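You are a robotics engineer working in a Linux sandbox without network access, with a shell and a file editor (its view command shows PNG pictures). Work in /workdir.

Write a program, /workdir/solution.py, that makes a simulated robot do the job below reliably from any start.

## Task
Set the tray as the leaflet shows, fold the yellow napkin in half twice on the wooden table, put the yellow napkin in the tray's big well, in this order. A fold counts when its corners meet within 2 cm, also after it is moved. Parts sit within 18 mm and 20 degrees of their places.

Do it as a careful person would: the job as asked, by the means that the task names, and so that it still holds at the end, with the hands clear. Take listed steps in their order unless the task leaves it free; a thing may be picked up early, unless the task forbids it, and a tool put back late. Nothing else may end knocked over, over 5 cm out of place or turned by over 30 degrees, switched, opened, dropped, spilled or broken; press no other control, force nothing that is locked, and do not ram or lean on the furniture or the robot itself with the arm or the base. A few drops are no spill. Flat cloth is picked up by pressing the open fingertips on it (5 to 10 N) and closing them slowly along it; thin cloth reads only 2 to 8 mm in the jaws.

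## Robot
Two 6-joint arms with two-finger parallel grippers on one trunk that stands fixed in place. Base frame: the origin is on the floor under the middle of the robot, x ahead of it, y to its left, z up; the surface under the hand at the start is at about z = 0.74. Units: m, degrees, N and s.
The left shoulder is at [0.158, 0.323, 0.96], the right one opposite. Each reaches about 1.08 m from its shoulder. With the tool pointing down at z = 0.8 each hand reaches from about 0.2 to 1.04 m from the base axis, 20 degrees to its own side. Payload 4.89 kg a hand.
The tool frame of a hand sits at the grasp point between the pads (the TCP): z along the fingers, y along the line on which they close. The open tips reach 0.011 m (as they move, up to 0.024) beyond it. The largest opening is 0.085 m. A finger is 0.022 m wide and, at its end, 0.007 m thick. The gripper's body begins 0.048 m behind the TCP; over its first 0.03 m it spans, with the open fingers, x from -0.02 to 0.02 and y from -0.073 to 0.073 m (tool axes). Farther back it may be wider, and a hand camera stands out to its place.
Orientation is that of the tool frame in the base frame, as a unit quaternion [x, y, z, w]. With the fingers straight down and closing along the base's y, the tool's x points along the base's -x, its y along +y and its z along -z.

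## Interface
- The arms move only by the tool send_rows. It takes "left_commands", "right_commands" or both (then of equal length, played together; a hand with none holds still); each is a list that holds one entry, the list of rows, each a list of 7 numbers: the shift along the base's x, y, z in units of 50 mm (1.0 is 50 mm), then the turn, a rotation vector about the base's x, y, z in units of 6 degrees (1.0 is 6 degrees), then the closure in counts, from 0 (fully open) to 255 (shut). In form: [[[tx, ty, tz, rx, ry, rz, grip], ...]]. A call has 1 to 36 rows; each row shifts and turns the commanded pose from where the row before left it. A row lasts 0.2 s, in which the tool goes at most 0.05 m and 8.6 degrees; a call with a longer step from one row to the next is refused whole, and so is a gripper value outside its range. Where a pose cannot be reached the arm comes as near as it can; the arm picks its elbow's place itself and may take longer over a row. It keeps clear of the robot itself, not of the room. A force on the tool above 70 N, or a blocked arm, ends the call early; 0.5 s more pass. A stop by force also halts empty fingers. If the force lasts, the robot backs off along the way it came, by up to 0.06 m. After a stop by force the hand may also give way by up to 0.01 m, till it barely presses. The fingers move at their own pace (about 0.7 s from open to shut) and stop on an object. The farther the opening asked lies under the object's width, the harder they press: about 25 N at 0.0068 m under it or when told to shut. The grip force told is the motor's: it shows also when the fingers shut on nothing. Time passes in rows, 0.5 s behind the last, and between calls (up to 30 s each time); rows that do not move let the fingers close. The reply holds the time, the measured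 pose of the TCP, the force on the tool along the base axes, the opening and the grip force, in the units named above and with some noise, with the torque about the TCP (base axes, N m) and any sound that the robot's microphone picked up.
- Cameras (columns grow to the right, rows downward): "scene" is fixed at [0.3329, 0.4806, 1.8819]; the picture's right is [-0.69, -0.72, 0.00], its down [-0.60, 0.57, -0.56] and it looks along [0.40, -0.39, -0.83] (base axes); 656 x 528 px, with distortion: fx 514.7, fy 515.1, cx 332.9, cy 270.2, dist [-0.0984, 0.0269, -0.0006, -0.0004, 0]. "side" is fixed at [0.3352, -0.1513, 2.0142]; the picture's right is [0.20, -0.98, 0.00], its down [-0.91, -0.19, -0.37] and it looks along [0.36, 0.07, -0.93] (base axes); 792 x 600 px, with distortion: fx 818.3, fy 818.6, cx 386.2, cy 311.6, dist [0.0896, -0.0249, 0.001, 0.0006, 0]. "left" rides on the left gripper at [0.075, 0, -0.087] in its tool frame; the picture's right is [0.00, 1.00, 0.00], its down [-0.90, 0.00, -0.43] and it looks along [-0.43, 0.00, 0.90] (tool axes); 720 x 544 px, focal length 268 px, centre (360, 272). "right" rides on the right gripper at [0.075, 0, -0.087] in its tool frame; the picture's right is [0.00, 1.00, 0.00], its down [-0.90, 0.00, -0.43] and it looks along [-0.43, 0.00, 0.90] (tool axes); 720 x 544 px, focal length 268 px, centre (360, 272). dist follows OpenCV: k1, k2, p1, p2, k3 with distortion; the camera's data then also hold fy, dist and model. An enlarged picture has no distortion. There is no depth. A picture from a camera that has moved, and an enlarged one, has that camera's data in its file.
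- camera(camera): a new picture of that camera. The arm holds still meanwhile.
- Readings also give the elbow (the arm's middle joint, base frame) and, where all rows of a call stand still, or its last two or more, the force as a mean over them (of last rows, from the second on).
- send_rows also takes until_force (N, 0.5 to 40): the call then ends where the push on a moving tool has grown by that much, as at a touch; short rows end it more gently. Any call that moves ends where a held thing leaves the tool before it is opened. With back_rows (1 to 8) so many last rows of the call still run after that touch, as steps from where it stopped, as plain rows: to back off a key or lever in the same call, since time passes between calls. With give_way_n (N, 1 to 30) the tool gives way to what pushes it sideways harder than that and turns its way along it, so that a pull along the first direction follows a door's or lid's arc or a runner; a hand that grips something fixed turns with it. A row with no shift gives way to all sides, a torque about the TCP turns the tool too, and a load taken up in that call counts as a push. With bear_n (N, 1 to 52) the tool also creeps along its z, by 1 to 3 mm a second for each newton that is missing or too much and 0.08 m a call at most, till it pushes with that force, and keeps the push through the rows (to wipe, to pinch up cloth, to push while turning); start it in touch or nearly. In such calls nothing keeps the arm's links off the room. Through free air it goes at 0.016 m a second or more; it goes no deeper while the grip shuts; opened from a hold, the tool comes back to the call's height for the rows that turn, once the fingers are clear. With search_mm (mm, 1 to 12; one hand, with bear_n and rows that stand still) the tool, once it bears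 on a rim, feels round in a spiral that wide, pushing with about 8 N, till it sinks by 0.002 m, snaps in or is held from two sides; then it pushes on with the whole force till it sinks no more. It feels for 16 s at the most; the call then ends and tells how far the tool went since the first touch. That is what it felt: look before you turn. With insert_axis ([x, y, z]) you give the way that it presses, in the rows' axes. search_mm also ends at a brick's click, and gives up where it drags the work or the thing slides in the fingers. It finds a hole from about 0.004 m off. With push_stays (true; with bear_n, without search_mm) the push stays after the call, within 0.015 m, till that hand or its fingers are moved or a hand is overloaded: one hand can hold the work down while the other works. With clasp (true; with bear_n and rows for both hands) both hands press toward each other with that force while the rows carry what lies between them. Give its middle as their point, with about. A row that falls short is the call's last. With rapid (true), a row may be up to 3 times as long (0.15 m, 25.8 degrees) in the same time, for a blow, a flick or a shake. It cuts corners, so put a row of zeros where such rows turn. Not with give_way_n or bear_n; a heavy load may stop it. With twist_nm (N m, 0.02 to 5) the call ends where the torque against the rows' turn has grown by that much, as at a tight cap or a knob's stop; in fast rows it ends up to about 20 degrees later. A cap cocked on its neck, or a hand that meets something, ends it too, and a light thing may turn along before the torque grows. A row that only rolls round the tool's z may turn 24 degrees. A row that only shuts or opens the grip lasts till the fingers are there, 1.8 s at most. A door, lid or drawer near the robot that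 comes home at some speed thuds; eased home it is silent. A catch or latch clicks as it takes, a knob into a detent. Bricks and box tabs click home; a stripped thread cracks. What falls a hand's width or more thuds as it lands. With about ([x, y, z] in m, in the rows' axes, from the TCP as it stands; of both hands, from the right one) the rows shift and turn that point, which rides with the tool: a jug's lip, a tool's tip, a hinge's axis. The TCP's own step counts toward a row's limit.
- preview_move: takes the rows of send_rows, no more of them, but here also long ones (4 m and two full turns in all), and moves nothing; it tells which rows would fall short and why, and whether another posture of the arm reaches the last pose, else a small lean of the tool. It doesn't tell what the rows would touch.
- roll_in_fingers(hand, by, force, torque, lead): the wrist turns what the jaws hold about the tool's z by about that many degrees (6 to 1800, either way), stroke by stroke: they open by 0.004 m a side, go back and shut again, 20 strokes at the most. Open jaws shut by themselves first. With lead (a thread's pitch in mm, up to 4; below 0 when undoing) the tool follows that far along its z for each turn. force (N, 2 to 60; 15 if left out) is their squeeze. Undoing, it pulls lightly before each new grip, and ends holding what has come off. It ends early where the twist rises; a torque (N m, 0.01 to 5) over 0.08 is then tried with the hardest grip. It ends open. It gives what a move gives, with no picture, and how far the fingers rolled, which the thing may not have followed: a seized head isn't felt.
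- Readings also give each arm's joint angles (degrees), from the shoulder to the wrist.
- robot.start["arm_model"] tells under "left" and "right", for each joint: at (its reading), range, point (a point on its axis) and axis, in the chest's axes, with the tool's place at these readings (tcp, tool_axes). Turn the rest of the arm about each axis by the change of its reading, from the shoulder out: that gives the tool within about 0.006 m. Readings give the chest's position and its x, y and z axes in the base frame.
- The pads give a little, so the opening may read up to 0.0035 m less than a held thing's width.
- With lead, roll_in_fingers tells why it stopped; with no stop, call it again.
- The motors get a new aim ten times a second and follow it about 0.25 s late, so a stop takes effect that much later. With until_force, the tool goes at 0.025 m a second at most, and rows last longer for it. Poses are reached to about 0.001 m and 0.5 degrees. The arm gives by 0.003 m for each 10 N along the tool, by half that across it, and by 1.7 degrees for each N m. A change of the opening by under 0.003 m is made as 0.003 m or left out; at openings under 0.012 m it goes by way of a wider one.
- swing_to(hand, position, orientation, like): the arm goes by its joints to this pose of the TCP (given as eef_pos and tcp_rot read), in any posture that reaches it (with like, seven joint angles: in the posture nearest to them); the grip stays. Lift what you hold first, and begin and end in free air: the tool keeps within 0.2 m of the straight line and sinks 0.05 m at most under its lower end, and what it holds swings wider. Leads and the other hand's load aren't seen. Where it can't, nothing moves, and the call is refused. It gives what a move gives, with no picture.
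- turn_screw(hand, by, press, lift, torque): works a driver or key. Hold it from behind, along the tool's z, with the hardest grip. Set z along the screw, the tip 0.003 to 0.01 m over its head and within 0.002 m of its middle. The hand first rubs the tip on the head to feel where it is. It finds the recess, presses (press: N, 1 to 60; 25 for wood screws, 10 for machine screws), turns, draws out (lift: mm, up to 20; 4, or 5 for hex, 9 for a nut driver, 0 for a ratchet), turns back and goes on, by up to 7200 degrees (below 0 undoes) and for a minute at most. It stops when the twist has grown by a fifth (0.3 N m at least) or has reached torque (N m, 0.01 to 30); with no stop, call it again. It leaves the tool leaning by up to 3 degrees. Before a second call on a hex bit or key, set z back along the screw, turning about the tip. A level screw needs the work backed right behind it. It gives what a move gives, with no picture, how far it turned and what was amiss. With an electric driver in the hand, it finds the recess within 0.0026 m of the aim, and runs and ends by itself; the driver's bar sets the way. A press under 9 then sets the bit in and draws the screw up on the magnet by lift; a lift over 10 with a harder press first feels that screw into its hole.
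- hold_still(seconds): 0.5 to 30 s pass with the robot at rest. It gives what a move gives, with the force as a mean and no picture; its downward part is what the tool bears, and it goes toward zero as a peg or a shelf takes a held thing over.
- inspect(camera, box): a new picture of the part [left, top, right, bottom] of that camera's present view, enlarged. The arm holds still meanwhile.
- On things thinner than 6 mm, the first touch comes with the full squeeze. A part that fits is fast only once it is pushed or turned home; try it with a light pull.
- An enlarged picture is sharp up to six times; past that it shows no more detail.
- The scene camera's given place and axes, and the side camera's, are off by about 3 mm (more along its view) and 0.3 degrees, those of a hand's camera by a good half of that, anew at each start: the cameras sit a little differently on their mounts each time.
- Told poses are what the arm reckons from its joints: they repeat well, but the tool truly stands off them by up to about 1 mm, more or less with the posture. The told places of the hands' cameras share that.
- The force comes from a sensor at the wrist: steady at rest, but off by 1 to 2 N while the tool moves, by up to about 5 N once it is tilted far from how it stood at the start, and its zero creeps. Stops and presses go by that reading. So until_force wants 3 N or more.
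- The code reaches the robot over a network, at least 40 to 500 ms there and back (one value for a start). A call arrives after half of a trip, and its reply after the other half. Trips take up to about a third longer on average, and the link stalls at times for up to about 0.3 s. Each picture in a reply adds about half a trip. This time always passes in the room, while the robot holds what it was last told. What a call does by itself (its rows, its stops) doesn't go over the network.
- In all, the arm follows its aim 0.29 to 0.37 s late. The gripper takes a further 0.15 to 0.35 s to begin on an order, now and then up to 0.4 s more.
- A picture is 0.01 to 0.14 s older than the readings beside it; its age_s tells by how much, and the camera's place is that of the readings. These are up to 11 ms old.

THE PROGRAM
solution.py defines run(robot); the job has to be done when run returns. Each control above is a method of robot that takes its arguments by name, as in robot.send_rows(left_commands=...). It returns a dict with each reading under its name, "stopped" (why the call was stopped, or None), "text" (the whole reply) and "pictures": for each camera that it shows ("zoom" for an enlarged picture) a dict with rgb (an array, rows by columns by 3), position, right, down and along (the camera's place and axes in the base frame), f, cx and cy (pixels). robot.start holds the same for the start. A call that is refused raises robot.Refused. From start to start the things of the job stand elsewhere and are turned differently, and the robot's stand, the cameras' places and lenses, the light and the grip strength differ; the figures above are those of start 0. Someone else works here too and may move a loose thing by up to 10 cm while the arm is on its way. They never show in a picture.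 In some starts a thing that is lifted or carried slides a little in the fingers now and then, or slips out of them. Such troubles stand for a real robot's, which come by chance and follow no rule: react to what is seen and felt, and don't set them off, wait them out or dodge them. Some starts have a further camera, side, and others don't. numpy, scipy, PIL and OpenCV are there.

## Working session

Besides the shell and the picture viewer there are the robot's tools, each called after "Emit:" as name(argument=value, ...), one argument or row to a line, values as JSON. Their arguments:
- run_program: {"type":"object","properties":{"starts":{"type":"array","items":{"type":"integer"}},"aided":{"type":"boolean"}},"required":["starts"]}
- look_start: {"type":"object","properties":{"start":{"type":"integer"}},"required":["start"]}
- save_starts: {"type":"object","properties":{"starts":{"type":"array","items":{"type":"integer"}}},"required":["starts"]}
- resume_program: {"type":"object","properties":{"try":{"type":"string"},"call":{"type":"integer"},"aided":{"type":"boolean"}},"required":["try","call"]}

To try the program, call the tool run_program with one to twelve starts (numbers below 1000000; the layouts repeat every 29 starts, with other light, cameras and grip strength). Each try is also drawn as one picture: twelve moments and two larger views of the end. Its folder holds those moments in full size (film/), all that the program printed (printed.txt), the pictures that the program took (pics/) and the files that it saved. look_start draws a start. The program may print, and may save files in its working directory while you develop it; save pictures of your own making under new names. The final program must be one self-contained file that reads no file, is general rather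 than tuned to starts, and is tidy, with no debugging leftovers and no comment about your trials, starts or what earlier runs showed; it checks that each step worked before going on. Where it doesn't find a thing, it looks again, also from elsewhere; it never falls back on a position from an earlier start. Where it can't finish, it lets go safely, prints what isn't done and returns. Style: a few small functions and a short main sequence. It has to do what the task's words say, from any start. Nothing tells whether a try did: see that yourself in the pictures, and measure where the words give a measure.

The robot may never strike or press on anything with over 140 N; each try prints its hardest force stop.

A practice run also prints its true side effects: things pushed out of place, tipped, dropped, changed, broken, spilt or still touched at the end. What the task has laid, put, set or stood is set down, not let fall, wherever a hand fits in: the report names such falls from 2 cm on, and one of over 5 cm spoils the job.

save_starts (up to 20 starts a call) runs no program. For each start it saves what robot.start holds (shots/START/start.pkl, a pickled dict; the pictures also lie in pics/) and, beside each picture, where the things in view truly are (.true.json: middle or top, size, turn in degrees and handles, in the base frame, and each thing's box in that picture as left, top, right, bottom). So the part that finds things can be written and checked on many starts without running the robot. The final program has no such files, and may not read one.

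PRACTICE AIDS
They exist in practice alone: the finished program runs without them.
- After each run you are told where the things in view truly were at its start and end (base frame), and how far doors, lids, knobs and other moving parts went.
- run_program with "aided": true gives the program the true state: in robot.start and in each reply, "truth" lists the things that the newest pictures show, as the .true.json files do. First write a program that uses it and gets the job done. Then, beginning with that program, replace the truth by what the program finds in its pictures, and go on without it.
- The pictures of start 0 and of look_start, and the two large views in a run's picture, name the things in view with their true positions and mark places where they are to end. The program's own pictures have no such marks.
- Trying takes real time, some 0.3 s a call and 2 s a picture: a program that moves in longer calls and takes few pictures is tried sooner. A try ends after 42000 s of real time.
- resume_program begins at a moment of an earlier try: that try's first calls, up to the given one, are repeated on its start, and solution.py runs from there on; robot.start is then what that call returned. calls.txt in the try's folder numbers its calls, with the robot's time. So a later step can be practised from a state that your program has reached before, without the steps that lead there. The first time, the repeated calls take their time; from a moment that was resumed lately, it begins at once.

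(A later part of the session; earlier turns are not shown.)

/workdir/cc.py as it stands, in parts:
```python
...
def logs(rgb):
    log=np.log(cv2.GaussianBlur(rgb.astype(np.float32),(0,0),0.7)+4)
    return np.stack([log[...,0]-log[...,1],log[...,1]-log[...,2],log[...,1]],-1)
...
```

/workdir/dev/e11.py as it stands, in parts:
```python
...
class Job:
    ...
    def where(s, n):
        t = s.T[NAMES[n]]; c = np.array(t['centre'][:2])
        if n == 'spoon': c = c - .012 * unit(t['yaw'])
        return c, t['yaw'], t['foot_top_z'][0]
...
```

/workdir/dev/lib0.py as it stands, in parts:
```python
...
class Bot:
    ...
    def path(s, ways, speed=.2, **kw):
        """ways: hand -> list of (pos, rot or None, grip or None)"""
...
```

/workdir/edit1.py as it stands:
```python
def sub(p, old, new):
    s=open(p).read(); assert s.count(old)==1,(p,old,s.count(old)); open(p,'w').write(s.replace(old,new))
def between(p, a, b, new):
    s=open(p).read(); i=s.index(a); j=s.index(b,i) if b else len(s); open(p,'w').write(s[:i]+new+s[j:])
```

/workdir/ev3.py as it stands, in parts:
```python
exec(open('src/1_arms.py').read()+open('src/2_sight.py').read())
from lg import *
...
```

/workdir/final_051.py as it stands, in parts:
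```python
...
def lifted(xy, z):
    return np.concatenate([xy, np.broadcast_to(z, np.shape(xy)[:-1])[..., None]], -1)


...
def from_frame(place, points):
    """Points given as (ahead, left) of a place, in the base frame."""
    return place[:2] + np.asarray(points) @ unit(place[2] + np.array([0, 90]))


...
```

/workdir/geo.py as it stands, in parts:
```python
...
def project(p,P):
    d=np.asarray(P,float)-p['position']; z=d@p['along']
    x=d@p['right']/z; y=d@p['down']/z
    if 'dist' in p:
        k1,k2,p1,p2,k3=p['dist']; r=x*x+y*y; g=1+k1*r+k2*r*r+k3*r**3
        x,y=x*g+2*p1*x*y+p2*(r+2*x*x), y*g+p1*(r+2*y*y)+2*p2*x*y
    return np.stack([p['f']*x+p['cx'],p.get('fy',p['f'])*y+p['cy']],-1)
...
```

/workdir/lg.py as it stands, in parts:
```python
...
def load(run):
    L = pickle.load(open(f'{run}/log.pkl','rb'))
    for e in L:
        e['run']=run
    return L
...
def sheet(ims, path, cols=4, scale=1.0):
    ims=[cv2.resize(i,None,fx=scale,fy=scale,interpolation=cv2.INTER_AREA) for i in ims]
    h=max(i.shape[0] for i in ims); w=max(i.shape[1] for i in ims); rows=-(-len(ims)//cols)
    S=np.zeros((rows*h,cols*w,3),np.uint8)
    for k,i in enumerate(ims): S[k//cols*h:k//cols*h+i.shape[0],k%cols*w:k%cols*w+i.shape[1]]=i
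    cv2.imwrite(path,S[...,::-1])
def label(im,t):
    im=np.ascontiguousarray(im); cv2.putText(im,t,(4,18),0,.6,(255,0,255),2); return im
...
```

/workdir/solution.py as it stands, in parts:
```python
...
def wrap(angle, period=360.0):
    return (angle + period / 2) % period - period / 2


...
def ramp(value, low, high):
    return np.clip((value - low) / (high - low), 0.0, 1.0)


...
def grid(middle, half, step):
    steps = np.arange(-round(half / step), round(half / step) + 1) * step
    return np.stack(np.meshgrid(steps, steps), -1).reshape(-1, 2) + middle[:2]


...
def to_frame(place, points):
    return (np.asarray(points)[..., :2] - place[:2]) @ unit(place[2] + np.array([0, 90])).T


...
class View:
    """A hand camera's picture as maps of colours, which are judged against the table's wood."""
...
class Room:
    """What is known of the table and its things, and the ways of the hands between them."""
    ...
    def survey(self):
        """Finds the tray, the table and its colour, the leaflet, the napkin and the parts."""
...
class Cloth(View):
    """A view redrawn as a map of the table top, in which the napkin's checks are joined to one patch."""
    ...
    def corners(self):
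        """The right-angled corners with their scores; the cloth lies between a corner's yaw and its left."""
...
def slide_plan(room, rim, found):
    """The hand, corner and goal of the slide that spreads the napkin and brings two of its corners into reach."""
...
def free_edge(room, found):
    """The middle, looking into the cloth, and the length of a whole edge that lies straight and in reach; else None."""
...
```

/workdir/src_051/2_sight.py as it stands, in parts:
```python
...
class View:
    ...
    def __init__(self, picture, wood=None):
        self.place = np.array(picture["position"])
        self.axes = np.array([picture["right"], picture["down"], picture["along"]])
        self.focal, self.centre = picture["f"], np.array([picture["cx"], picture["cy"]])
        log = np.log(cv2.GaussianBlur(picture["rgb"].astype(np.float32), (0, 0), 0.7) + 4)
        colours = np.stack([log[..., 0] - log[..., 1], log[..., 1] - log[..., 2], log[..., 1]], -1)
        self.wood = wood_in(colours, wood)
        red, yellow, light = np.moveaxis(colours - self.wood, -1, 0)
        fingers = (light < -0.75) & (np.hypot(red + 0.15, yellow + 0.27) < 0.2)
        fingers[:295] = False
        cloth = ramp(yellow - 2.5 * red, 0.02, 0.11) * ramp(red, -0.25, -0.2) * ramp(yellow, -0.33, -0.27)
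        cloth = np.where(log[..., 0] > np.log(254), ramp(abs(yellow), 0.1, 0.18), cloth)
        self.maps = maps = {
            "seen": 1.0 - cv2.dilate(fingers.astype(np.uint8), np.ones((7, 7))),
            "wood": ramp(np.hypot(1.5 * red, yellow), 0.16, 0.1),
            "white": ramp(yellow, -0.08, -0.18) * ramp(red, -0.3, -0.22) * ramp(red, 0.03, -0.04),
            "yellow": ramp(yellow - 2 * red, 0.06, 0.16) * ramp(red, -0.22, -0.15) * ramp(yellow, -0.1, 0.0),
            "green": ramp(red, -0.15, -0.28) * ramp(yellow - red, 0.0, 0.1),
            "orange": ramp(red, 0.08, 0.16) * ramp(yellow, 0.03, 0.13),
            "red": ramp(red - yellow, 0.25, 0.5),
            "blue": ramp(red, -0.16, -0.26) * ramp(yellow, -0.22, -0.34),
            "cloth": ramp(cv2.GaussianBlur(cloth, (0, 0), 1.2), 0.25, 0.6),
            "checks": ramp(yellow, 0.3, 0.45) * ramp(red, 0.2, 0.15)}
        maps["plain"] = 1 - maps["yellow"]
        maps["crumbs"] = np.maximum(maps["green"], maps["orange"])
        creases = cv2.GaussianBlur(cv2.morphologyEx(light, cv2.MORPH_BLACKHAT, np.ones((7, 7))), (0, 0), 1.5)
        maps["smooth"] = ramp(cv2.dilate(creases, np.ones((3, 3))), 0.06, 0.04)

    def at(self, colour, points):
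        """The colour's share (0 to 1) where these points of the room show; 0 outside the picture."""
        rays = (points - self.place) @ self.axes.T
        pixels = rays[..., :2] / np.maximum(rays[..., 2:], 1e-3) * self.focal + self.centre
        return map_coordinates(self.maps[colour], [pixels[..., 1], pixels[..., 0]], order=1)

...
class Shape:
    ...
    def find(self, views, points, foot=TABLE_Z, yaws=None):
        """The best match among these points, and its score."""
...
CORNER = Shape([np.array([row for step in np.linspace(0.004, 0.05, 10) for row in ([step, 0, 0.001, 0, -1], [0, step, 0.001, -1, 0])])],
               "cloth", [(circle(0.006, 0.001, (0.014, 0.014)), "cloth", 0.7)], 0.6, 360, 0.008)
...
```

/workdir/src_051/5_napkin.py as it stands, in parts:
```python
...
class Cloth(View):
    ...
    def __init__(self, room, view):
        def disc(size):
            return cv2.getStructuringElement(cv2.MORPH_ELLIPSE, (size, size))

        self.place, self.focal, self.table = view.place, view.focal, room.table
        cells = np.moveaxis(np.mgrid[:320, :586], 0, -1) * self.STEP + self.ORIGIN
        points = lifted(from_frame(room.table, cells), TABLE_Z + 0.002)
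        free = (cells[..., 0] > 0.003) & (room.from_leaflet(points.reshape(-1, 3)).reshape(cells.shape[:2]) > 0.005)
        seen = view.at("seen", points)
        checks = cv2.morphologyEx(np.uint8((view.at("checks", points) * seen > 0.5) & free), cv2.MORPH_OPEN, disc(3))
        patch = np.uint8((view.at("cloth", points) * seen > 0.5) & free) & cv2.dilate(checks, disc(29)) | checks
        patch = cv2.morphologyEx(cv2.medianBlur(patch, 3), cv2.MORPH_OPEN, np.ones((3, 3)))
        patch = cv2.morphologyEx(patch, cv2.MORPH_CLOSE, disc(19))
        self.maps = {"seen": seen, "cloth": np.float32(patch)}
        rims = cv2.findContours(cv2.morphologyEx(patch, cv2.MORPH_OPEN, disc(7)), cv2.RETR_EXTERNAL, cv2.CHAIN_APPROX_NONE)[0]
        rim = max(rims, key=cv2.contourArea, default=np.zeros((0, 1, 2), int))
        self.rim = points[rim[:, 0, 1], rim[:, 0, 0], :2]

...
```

View /workdir/pics/a.png

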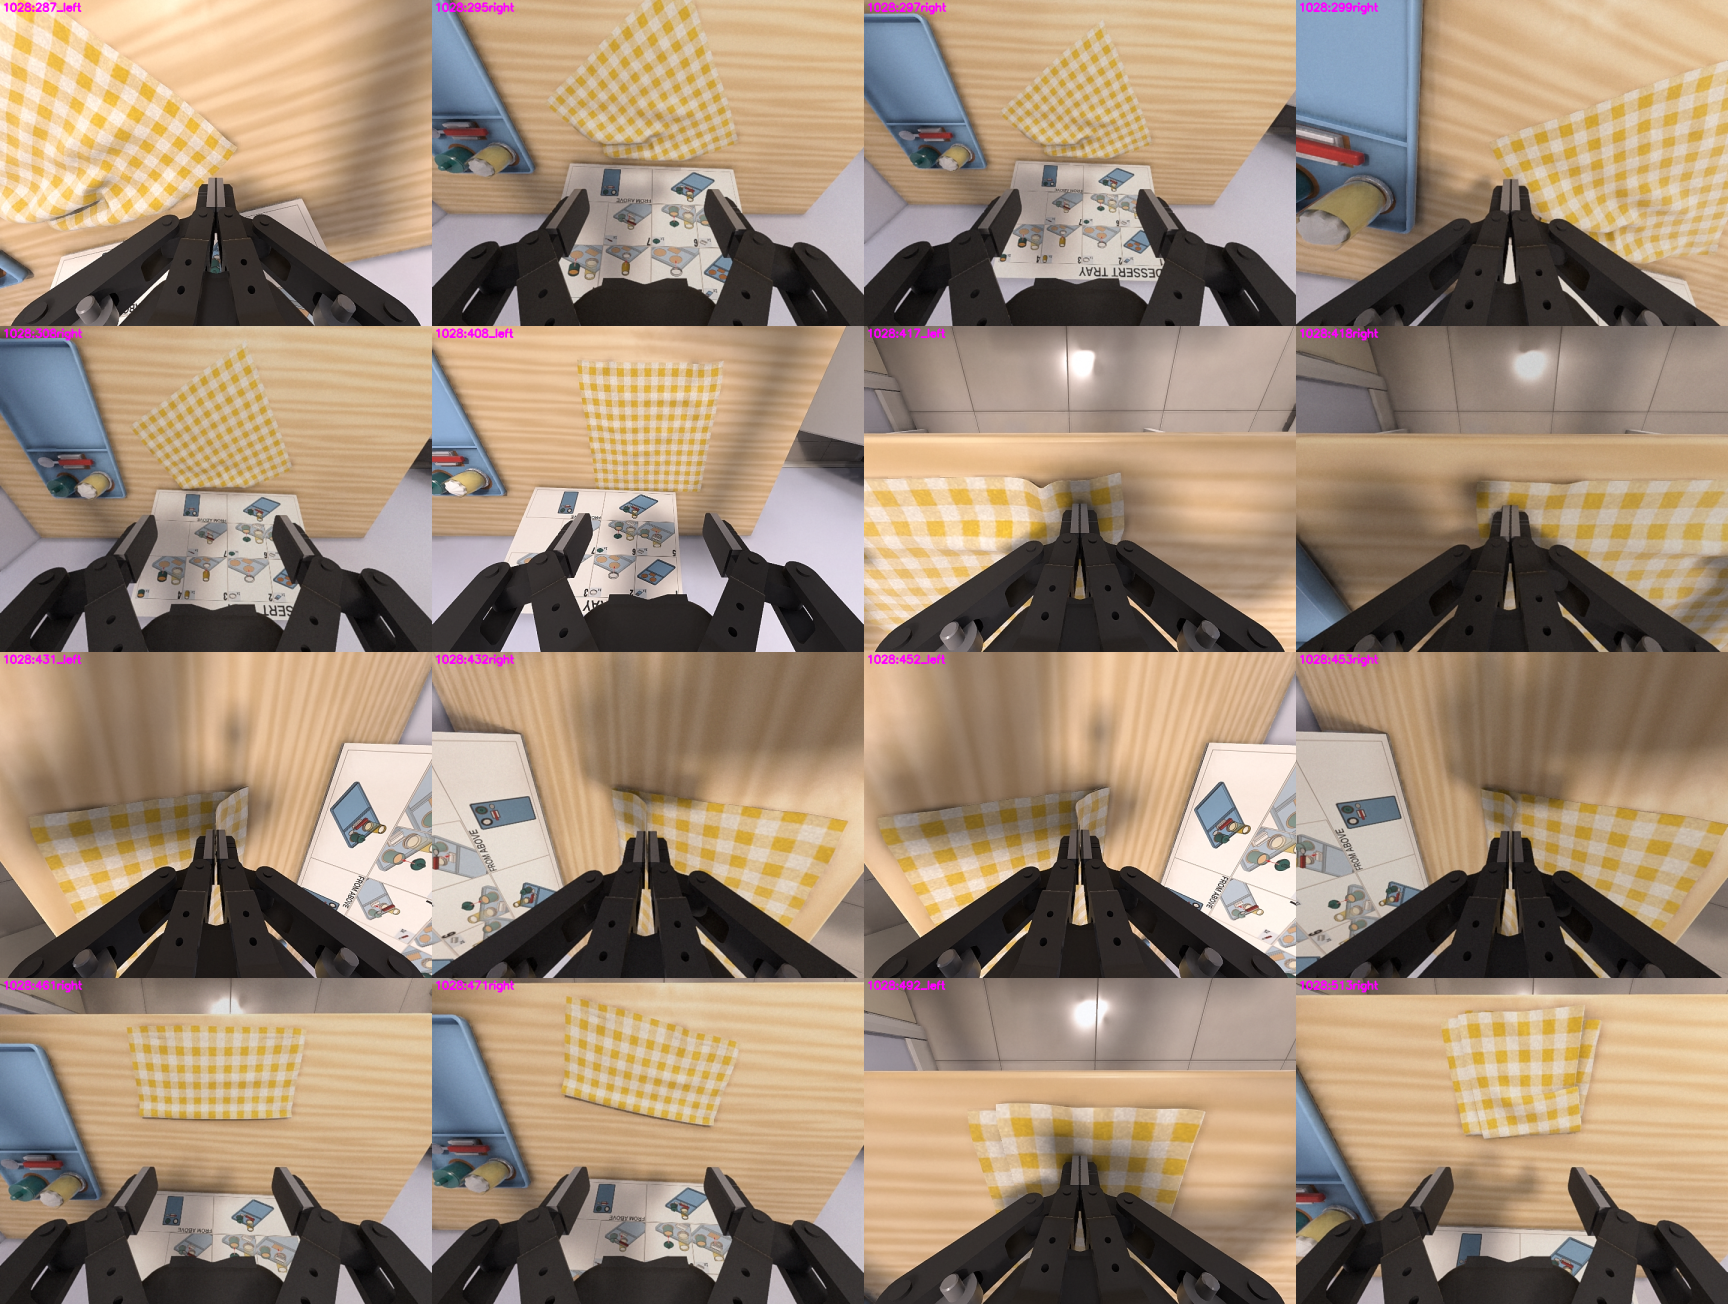

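```bash
cd /workdir && cat > rp.py <<'E'
"""offline room of a plain run"""
import numpy as np, glob, geo, cv2, lg, importlib, sys
import solution as S
def room_of(d):
    fs=[f for f in sorted(glob.glob(d+'/pics/*t.png')) if '/000_' not in f]; it=iter(fs)
    st={'chest position':[0,0,.96],'left_gripper_width':.085,'right_gripper_width':.085}
    room=S.Room(type('R',(),{'start':st}))
    def view(cam):
        f=next(it); return S.View(geo.load(f),room.arms.woods.get(f.split('_')[-1][:-4]))
    room.arms.view=view; room.look=lambda *a,**k: view(0)
    room.survey()
    def get(n):
        f=glob.glob(f'{d}/pics/{n:03d}_*.png')[0]; return S.View(geo.load(f),room.arms.woods[f.split('_')[-1][:-4]])
    return room,get
def tf(room,p): return [*(S.to_frame(room.table,p)*1000).round().astype(int).tolist(), *([round(S.wrap(p[2]-room.table[2]))] if len(p)>2 else [])]
E
python - <<'E'
from rp import *
room,get=room_of('runs/053_start1028'); print(room.table,room.tray,room.leaflet,room.arms.woods)
for n in (261,275,284,297,310,323,335,346,361,370,383,397,408):
    c=S.Cloth(room,get(n)); f=c.corners(); fe=S.free_edge(room,f)
    print(n,[(tf(room,p),round(s,2)) for p,s in f],fe and (tf(room,fe[0]),round(fe[1],3)))
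    if not fe:
        try: h,a,b=S.slide_plan(room,c.rim,f); print('    slide',h,tf(room,a),tf(room,b))
        except S.Trouble as t: print(t)
ims=[]
for a,b in ((431,432),(452,453)):
    for n,side in ((a,1),(b,-1)):
        v=get(n); c=S.Cloth(room,v)
        print(n,v.wood.round(2),[(tf(room,p),round(s,2)) for p,s in c.corners()])
        ims+= [np.uint8(np.dstack([v.maps['cloth'],v.maps['checks'],v.maps['seen']*.4])*255), cv2.resize(np.uint8(np.dstack([c.maps['cloth'],c.maps['seen'],0*c.maps['seen']])*255)[:220,200:491],(720,544))]
lg.sheet(ims,'pics/a.png',4,.6)
E
```

```text
[ 0.5997     -0.1035     -0.20431344] [ 0.8242  -0.42225  0.     ] [ 0.996      -0.00985    -2.52528427] {'scene': array([0.22, 0.32, 4.8 ]), 'right': array([0.18638611, 0.2417736 , 5.061097  ], dtype=float32), 'left': array([0.17976713, 0.224648  , 5.2680583 ], dtype=float32)}
261 [([185, -41, 27], np.float64(0.98)), ([348, 315, -171], np.float64(0.74)), ([51, 213, -59], np.float64(0.76))] None
    slide left [195, -12] [212, -90]
275 [([214, -115, 39], np.float64(0.97)), ([318, 294, -153], np.float64(0.75)), ([110, -11, 2], np.float64(0.66)), ([74, 39, 3], np.float64(0.63)), ([164, 229, -102], np.float64(0.66)), ([326, 8, 133], np.float64(0.65))] None
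    slide right [217, -85] [228, -135]
284 [([230, -177, 43], np.float64(0.98)), ([300, 244, -151], np.float64(0.93)), ([329, -71, 80], np.float64(0.6)), ([9, 69, -48], np.float64(0.68))] None
    slide left [291, 215] [317, 270]
297 [([235, -125, 37], np.float64(0.99)), ([325, 297, -152], np.float64(0.93)), ([371, -20, 98], np.float64(0.76)), ([30, 135, -57], np.float64(0.66))] None
    slide right [239, -95] [212, -120]
310 [([206, -150, 32], np.float64(1.0)), ([320, 279, -151], np.float64(0.95)), ([379, -48, 87], np.float64(0.6)), ([79, 23, 19], np.float64(0.61))] None
    slide right [213, -121] [228, -150]
323 [([223, -176, 34], np.float64(0.96)), ([307, 259, -150], np.float64(0.96)), ([384, -63, 88], np.float64(0.61)), ([20, 92, -60], np.float64(0.7))] None
    slide right [228, -146] [242, -165]
335 [([240, -194, 40], np.float64(0.96)), ([296, 247, -147], np.float64(0.9)), ([18, 51, -44], np.float64(0.61))] None
    slide right [242, -164] [422, -165]
346 [([439, -187, 81], np.float64(0.78)), ([130, -120, -14], np.float64(0.98)), ([443, -123, 177], np.float64(0.69))] None
    slide left [156, -105] [32, -150]
361 [([333, -218, 88], np.float64(1.0)), ([95, 159, -97], np.float64(0.62)), ([8, -166, -12], np.float64(0.73)), ([378, -34, 129], np.float64(0.61))] None
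    slide left [33, -150] [107, 300]
370 [([333, -219, 87], np.float64(0.95)), ([85, 163, -99], np.float64(0.67)), ([9, -167, -12], np.float64(0.63))] None
    slide left [103, 138] [228, 210]
383 [([331, -218, 87], np.float64(0.97)), ([94, 162, -112], np.float64(0.64)), ([59, -175, -4], np.float64(0.77)), ([378, -35, 129], np.float64(0.62)), ([41, -85, -5], np.float64(0.61))] None
    slide left [82, -156] [92, 285]
397 [([305, -21, 84], np.float64(0.97)), ([299, 292, -174], np.float64(0.98)), ([3, 51, -23], np.float64(0.97)), ([84, 316, -108], np.float64(0.81))] None
    slide left [280, 269] [377, 360]
408 [([80, 75, -7], np.float64(0.97)), ([388, 64, 86], np.float64(1.0)), ([397, 379, -180], np.float64(1.0)), ([84, 376, -83], np.float64(0.99))] ([82, 226, -1], np.float64(0.301))
431 [0.18 0.22 5.11] [([26, 138, -1], np.float64(1.0)), ([28, 259, -90], np.float64(1.0)), ([210, 257, 177], np.float64(0.96)), ([208, 206, 89], np.float64(0.74))]
432 [0.19 0.23 4.91] [([239, -53, 92], np.float64(0.95)), ([21, 78, -92], np.float64(0.69)), ([25, -79, 16], np.float64(0.83)), ([234, 39, -177], np.float64(0.92))]
452 [0.18 0.21 5.14] [([19, 134, 0], np.float64(1.0)), ([227, 260, -180], np.float64(1.0)), ([22, 260, -91], np.float64(0.97)), ([225, 185, 88], np.float64(0.91))]
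453 [0.19 0.23 4.8 ] [([234, -53, 93], np.float64(0.98)), ([16, 78, -91], np.float64(1.0)), ([229, 20, -176], np.float64(0.84)), ([26, -79, 15], np.float64(0.91))]
```

View /workdir/pics/a.png

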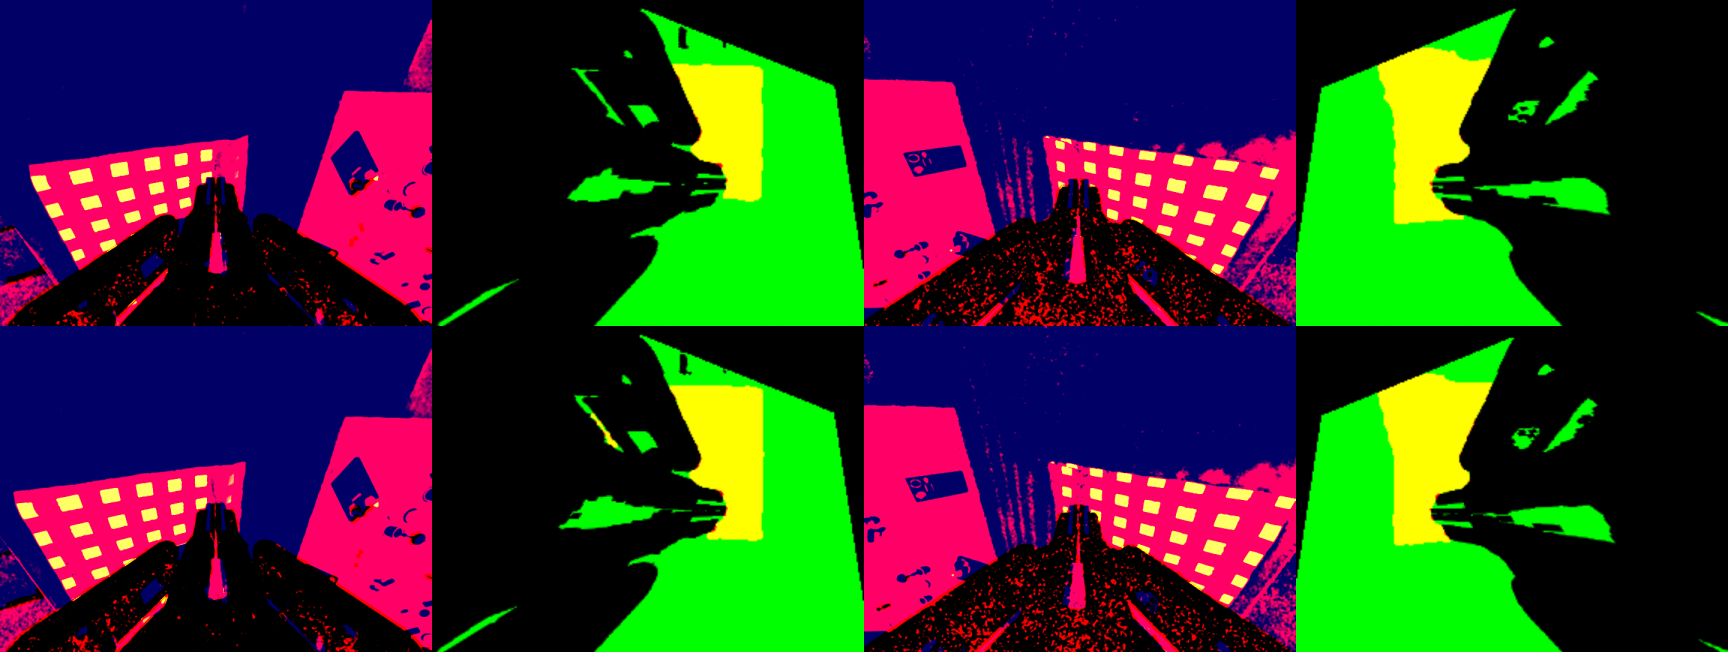

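```bash
cd /workdir && cat > dm.py <<'E'
from rp import *
from cc import logs
ims=[]
for a in sys.argv[1:]:
    d,ns=a.split(':'); room,get=room_of('runs/'+d)
    for n in map(int,ns.split(',')):
        v=get(n); p=geo.load(glob.glob(f'runs/{d}/pics/{n:03d}_*.png')[0]); L=logs(p['rgb'])-v.wood
        D=cv2.GaussianBlur(L[...,1]-2.5*L[...,0],(0,0),1.2)
        ims+=[lg.label(p['rgb'],f'{d[9:]}:{n}'),cv2.applyColorMap(np.uint8(np.clip((D+.1)/.3,0,1)*255),cv2.COLORMAP_JET)[...,::-1]]
lg.sheet(ims,'pics/a.png',4,.6)
E
python dm.py 053_start1028:297,432,431,310 052_start1016:247,276 051_start310:310,317
```

```text
(no output)
```

View /workdir/pics/a.png

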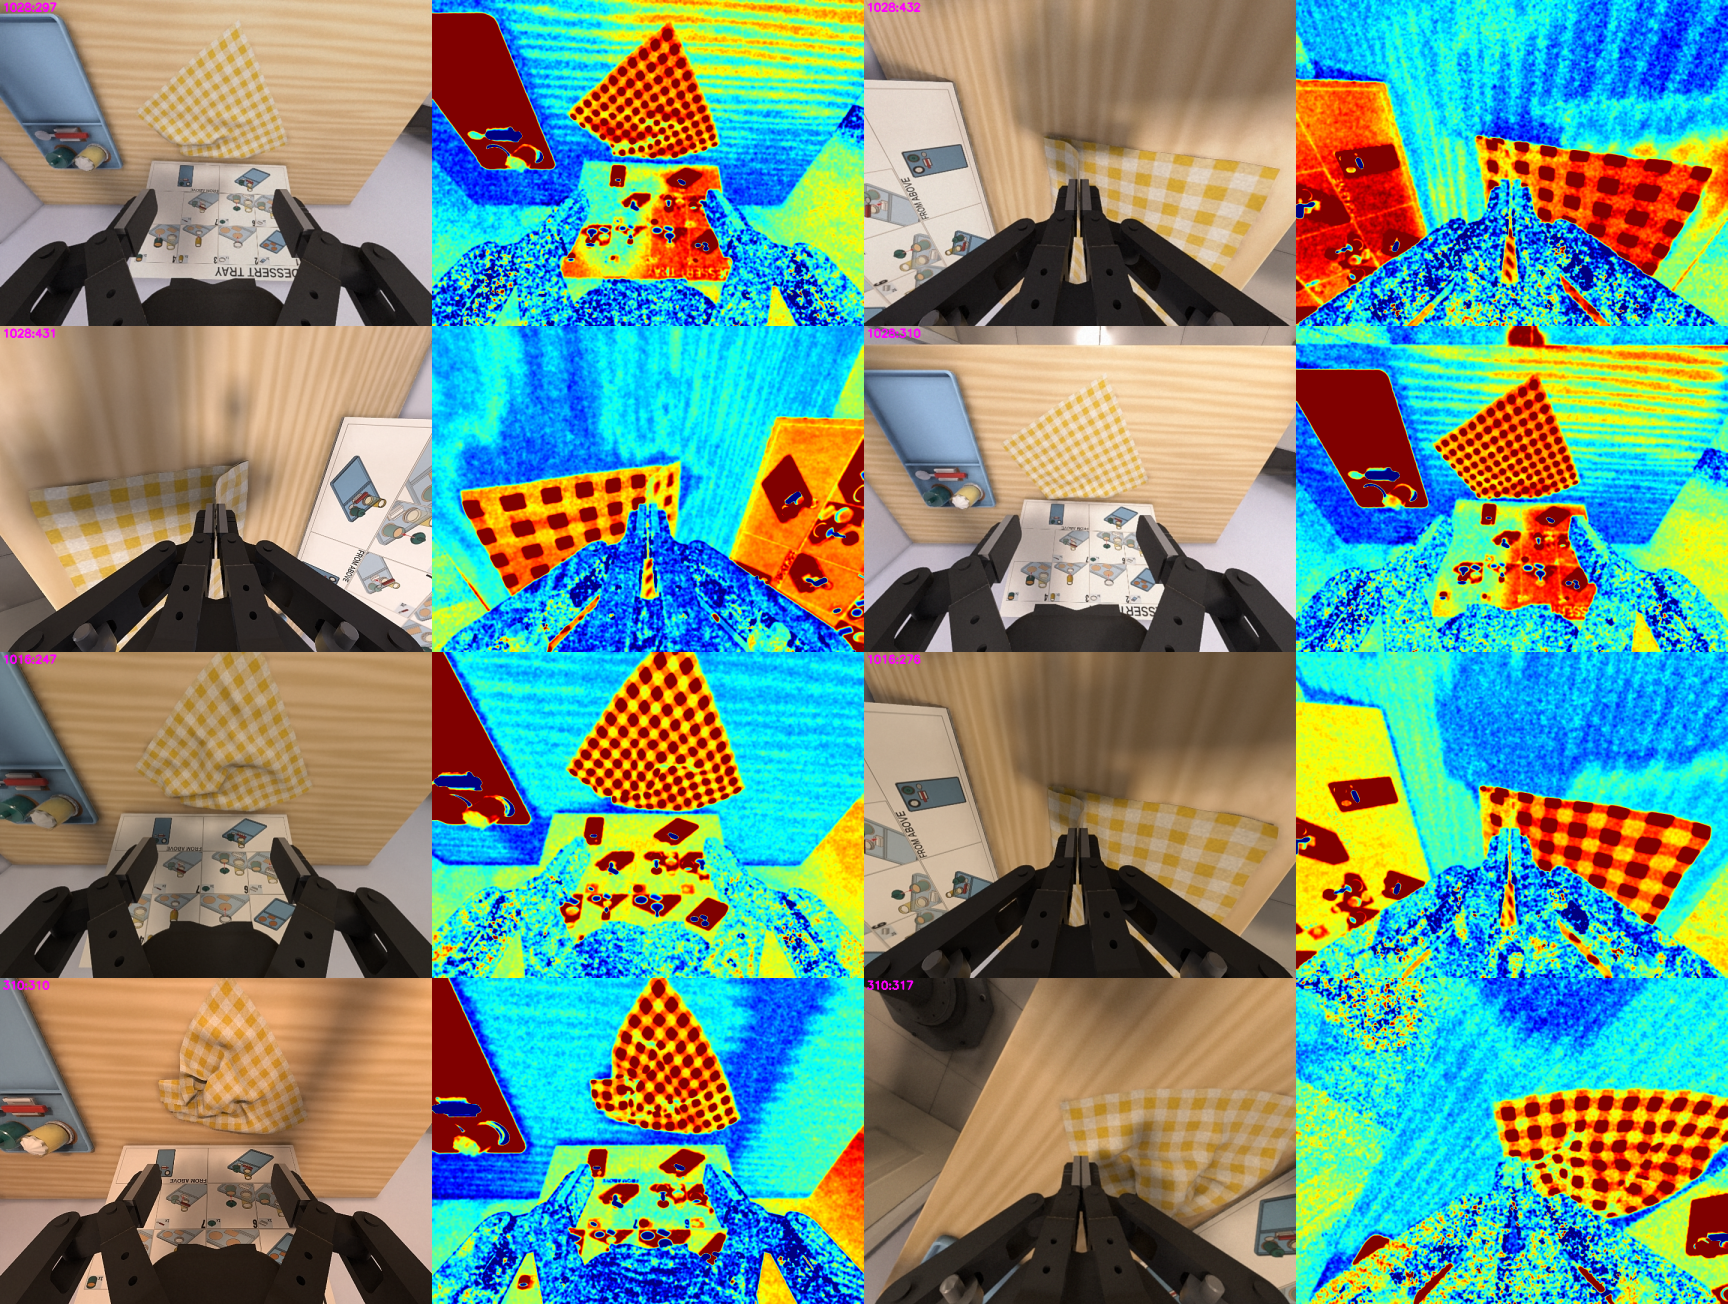

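```bash
cd /workdir && python - <<'E'
from edit1 import *
sub('src/2_sight.py','''        cloth = ramp(yellow - 2.5 * red, 0.02, 0.11) * ramp(red, -0.25, -0.2) * ramp(yellow, -0.33, -0.27)
        cloth = np.where(log[..., 0] > np.log(254), ramp(abs(yellow), 0.1, 0.18), cloth)
''','''        tint = np.clip(yellow - 2.5 * red, -0.1, 0.2) * ramp(red, -0.25, -0.2) * ramp(yellow, -0.33, -0.27)
        tint = np.where(log[..., 0] > np.log(254), 0.14 * ramp(abs(yellow), 0.1, 0.18), tint)
''')
sub('src/2_sight.py','''            "cloth": ramp(cv2.GaussianBlur(cloth, (0, 0), 1.2), 0.25, 0.6),
''','''            "tint": cv2.GaussianBlur(tint, (0, 0), 1.2),
''')
sub('src/5_napkin.py','''        self.place, self.focal, self.table = view.place''','''        def tint_round(mask, usual):
            return (cv2.GaussianBlur(tint * mask, (0, 0), 12) + 0.002 * usual) / (cv2.GaussianBlur(1.0 * mask, (0, 0), 12) + 0.002)

        self.place, self.focal, self.table = view.place''')
between('src/5_napkin.py','''        seen = view.at("seen", points)
''','''        patch = cv2.morphologyEx(cv2.medianBlur''','''        seen, tint = view.at("seen", points), view.at("tint", points)
        free &= seen > 0.5
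        checks = cv2.morphologyEx(np.uint8(free & (view.at("checks", points) > 0.5)), cv2.MORPH_OPEN, disc(3))
        near, among = cv2.dilate(checks, disc(29)) > 0, cv2.morphologyEx(checks, cv2.MORPH_CLOSE, disc(19)) > cv2.dilate(checks, disc(3))
        limit = 0.55 * tint_round(free & ~near, 0.0) + 0.45 * tint_round(free & among, 0.12)
        patch = np.uint8(free & near & (tint > limit)) | checks
''')
E
./mk.sh final; cat > ce.py <<'E'
"""corner finding against the truth: old and new"""
import numpy as np, glob, lg, sys, pickle, os, collections, importlib, cv2
import solution as S, final_051 as O
def cases():
    if os.path.exists('ce.pkl'): return pickle.load(open('ce.pkl','rb'))
    out=[]; seen=collections.Counter()
    for r in sorted(glob.glob('runs/0[234]*'))[::-1]:
        s=int(r.split('start')[1])
        if int(r[5:8]) not in (26,32,37,41) or seen[s]>=1: continue
        L=[e for e in lg.load(r) if e.get('pic')]
        if not any('lay_out' in e['tag'] or 'fold<' in e['tag'] for e in L): continue
        seen[s]+=1; it=iter(L)
        room=S.Room(type('R',(),{'start':{'chest position':[0,0,.96],'left_gripper_width':.085,'right_gripper_width':.085}}))
        def view(cam): e=next(it); v=S.View(lg.pic(e)); room.arms.woods.setdefault('x'+e['cam'],0); room.arms.woods['x'+e['cam']]=v.wood; return v
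        room.arms.view=view; room.look=lambda *a,**k: view(0); room.spot=lambda *a: 0; room.survey()
        geom=dict(table=room.table,leaflet=room.leaflet,tray=room.tray)
        for e in L:
            t=lg.tru(e,'napkin')
            if t and 'own_corners' in t and any(k in e['tag'] for k in ('look_at_napkin','overhang<','lay_out','fold<')) and not e['tag'].startswith(('dbg','<lambda')):
                out.append((r,e,geom,room.arms.woods.get('x'+e['cam']),np.array(t['own_corners'])))
    pickle.dump(out,open('ce.pkl','wb')); return out
def mk(M,geom):
    room=M.Room(type('R',(),{'start':{'chest position':[0,0,.96],'left_gripper_width':.085,'right_gripper_width':.085}})); room.__dict__.update(geom); return room
def evalu(M,r,e,geom,wood,C):
    v=M.View(lg.pic(e),wood); c=M.Cloth(mk(M,geom),v); out=[]
    for k,x in enumerate(C):
        ok=x[2]<0.748 and (c.at('seen',S.grid(x,0.02,0.01))>0.5).all() and S.to_frame(geom['table'],x)[0]>0.012
        if not ok: out.append(None); continue
        pl,sc=M.CORNER.find([c],S.grid(x,0.024,0.004))
        out.append((sc,99 if pl is None else 1000*np.hypot(*(pl[:2]-x[:2]))))
    return out,c
if __name__=='__main__':
    K=cases(); print(len(K))
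    if not os.path.exists('ce_old.pkl'): pickle.dump([evalu(O,*k)[0] for k in K],open('ce_old.pkl','wb'))
    old=pickle.load(open('ce_old.pkl','rb')); R=[]
    for i,(k,o) in enumerate(zip(K,old)):
        for a,b in zip(o,evalu(S,*k)[0]):
            if a and b:
                R.append((*a,*b))
                if (a[0]>.8 and a[1]<8) and (b[0]<a[0]-.15 or b[1]>a[1]+4): print(i,k[0][5:],k[1]['n'],k[1]['tag'][:22],np.round([*a,*b],2))
    R=np.array(R); good=(R[:,1]<12)|(R[:,3]<12); R=R[good]; print(len(R))
    for n,c in (('old',0),('new',2)): print(n,'score',R[:,c].mean().round(3),'>.8',(R[:,c]>.8).mean().round(3),'err',np.percentile(R[:,c+1],[50,90,97]).round(1))
E
time python ce.py
```

```text
208
325
old score 0.945 >.8 0.951 err [ 4.   9.6 11.5]
new score 0.947 >.8 0.96 err [ 4.   9.4 11. ]
real	1m50.200s
user	2m27.980s
sys	0m3.612s
```

```bash
cd /workdir && cat > cv.py <<'E'
"""old and new napkin patch over the table map: python cv.py DIR:n,n"""
from rp import *
import final_051 as O, ce
ims=[]
for a in sys.argv[1:]:
    d,ns=a.split(':'); room,get=room_of('runs/'+d); geom=dict(table=room.table,leaflet=room.leaflet,tray=room.tray)
    for n in map(int,ns.split(',')):
        f=glob.glob(f'runs/{d}/pics/{n:03d}_*.png')[0]; p=geo.load(f); w=room.arms.woods[f.split('_')[-1][:-4]]
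        cells=np.moveaxis(np.mgrid[:320,:586],0,-1)*.002+S.Cloth.ORIGIN
        uv=geo.project(p,S.lifted(S.from_frame(room.table,cells),.742)).astype(np.float32); im=cv2.remap(p['rgb'],uv[...,0],uv[...,1],1)
        im=cv2.resize(im,None,fx=2,fy=2)
        for M,col in ((O,(255,0,0)),(S,(0,0,255))):
            c=M.Cloth(ce.mk(M,geom),M.View(p,w)); cv2.drawContours(im,cv2.findContours(cv2.resize(np.uint8(c.maps['cloth']),None,fx=2,fy=2),cv2.RETR_LIST,1)[0],-1,col,1)
        m=int(2*(S.to_frame(room.table,c.rim.mean(0))[1]+.585)/.002); m=min(max(m,260),912)
        ims.append(lg.label(im[:500,m-260:m+260].copy(),f'{d[9:]}:{n}'))
        fo=c.corners(); print(n,[(tf(room,p),round(float(s),2)) for p,s in fo],bool(S.free_edge(room,fo)))
lg.sheet(ims,'pics/a.png',5,.66)
E
python cv.py 053_start1028:261,284,297,310,323,335,361,370,431,432,437,443,448,453,461
```

```text
261 [([188, -41, 30], 0.98), ([340, 322, -157], 0.81), ([51, 211, -56], 0.76)] False
284 [([228, -178, 41], 0.93), ([300, 243, -153], 0.95), ([27, 65, -53], 0.69)] False
297 [([236, -127, 40], 0.99), ([328, 295, -154], 0.96), ([368, -25, 90], 0.7)] False
310 [([205, -151, 31], 1.0), ([46, 122, -58], 0.92), ([322, 278, -153], 0.96)] True
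323 [([222, -176, 33], 0.94), ([306, 259, -148], 0.97), ([42, 85, -56], 0.91)] True
335 [([238, -194, 39], 0.95), ([299, 245, -148], 0.91), ([42, 24, -17], 0.62)] False
361 [([334, -220, 87], 0.97), ([10, -165, -16], 0.99), ([111, 142, -113], 0.76)] False
370 [([333, -221, 87], 0.98), ([10, -166, -14], 0.98), ([112, 143, -115], 0.81)] True
431 [([27, 140, 0], 1.0), ([28, 259, -90], 1.0), ([208, 256, 176], 0.7)] False
432 [([25, -79, 17], 0.94), ([240, -53, 93], 0.99), ([21, 76, -91], 1.0), ([235, 40, -179], 0.91)] False
437 [([236, -52, 94], 0.89), ([17, 77, -90], 1.0), ([23, -78, 15], 0.89), ([228, 24, -174], 0.84)] False
443 [([232, -57, 88], 0.93), ([15, 76, -89], 1.0), ([228, 19, -174], 0.85), ([24, -79, 15], 0.92)] False
448 [([25, -79, 16], 0.94), ([236, -55, 94], 0.86), ([18, 77, -92], 1.0), ([228, 21, -174], 0.78)] False
453 [([234, -53, 94], 0.95), ([16, 78, -90], 1.0), ([226, 19, -171], 0.86), ([24, -78, 15], 0.88)] False
461 [([18, -58, 2], 0.92), ([176, -62, 84], 0.9), ([179, 263, -176], 0.97), ([8, 263, -96], 0.92)] True
```

View /workdir/pics/a.png

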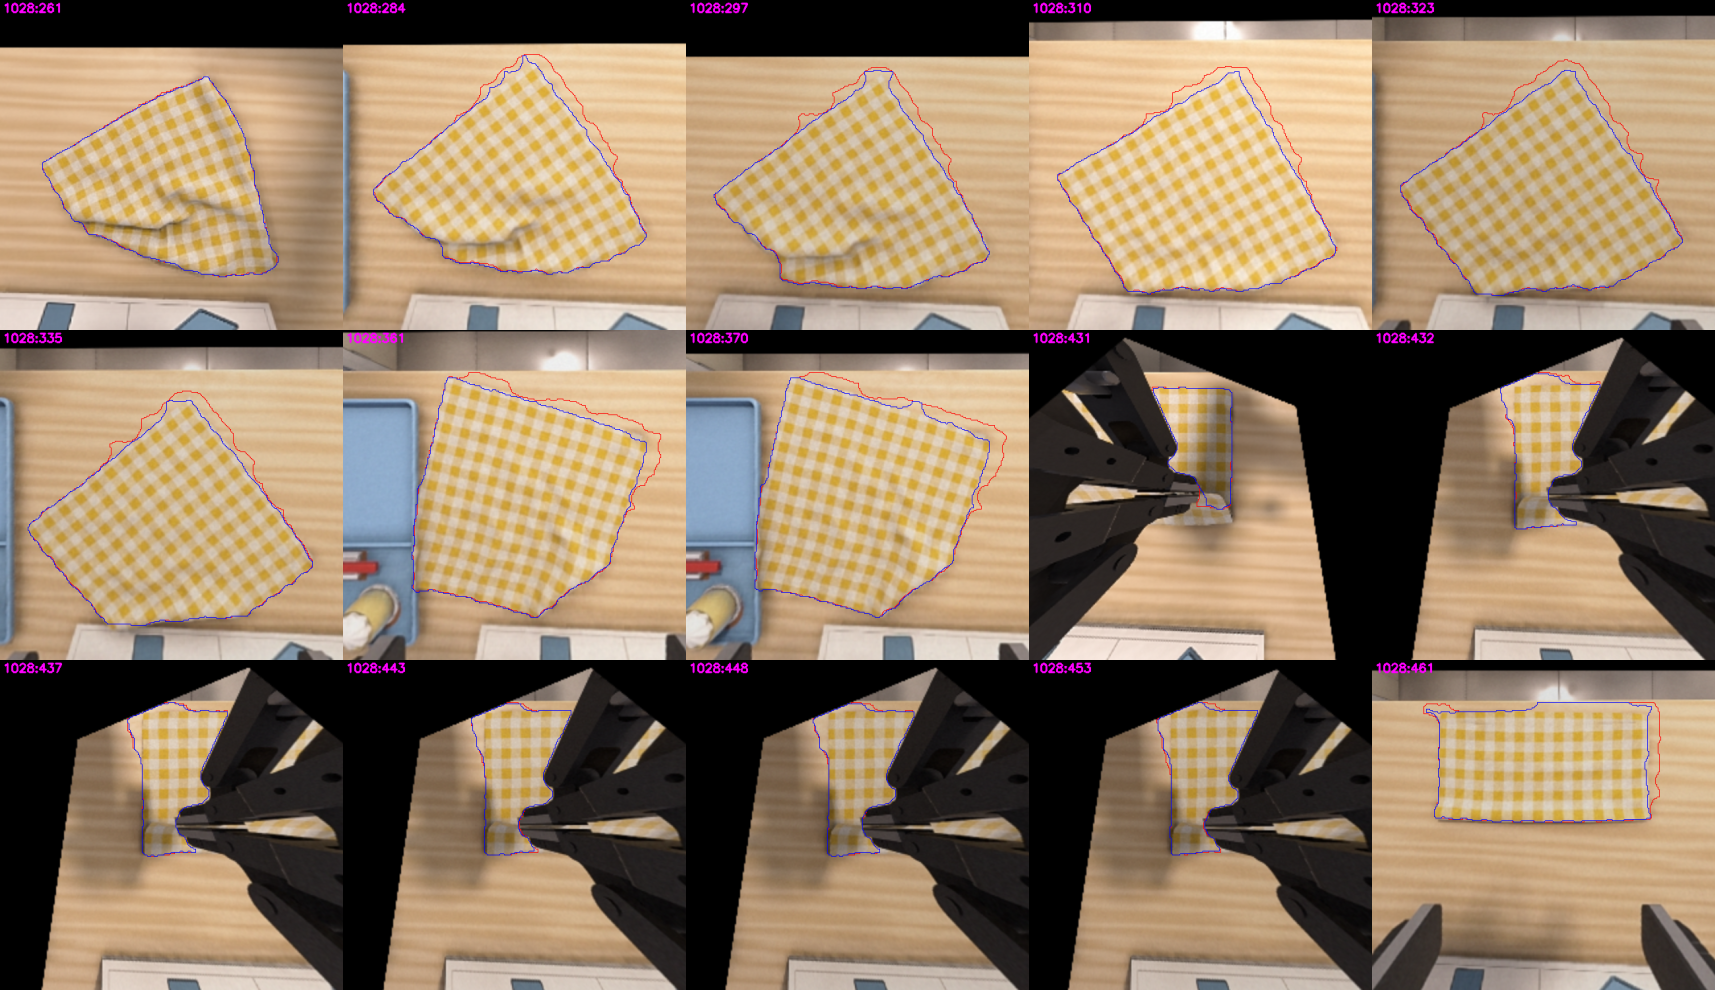

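```bash
cd /workdir && cat > dm2.py <<'E'
from rp import *
from cc import logs
ims=[]
jet=lambda D,a,b: cv2.applyColorMap(np.uint8(np.clip((D-a)/(b-a),0,1)*255),cv2.COLORMAP_JET)[...,::-1]
for a in sys.argv[1:]:
    d,ns=a.split(':'); room,get=room_of('runs/'+d)
    for n in map(int,ns.split(',')):
        v=get(n); p=geo.load(glob.glob(f'runs/{d}/pics/{n:03d}_*.png')[0]); L=cv2.GaussianBlur(logs(p['rgb'])-v.wood,(0,0),1.0)
        c=S.Cloth(room,v); cells=np.moveaxis(np.mgrid[:320,:586],0,-1)*.002+S.Cloth.ORIGIN; P=S.lifted(S.from_frame(room.table,cells),.742)
        m=(cv2.dilate(np.uint8(c.maps['cloth']),np.ones((25,25)))>0)&(c.maps['seen']>.9)&(cells[...,0]>.01)
        v.maps['r'],v.maps['y']=L[...,0],L[...,1]
        H=np.log1p(np.histogram2d(v.at('y',P[m]),v.at('r',P[m]),bins=(100,100),range=((-.35,.35),(-.25,.15)))[0])
        h=np.ascontiguousarray(cv2.resize(jet(H[::-1],0,H.max()),(400,544),interpolation=0))
        for y in (-.2,-.1,0,.1,.2): cv2.line(h,(0,int(272-y/.7*544)),(400,int(272-y/.7*544)),(255,255,255),1)
        for x in (-.2,-.1,0,.1): cv2.line(h,(int((x+.25)*1000),0),(int((x+.25)*1000),544),(255,255,255),1)
        ims+=[np.hstack([lg.label(jet(L[...,1],-.3,.3).copy(),f'{d[9:]}:{n}'),h])]
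lg.sheet(ims,'pics/a.png',3,.52)
E
python dm2.py 053_start1028:297,432,461,335,453 052_start1016:247,276 051_start310:310,317
```

```text
(no output)
```

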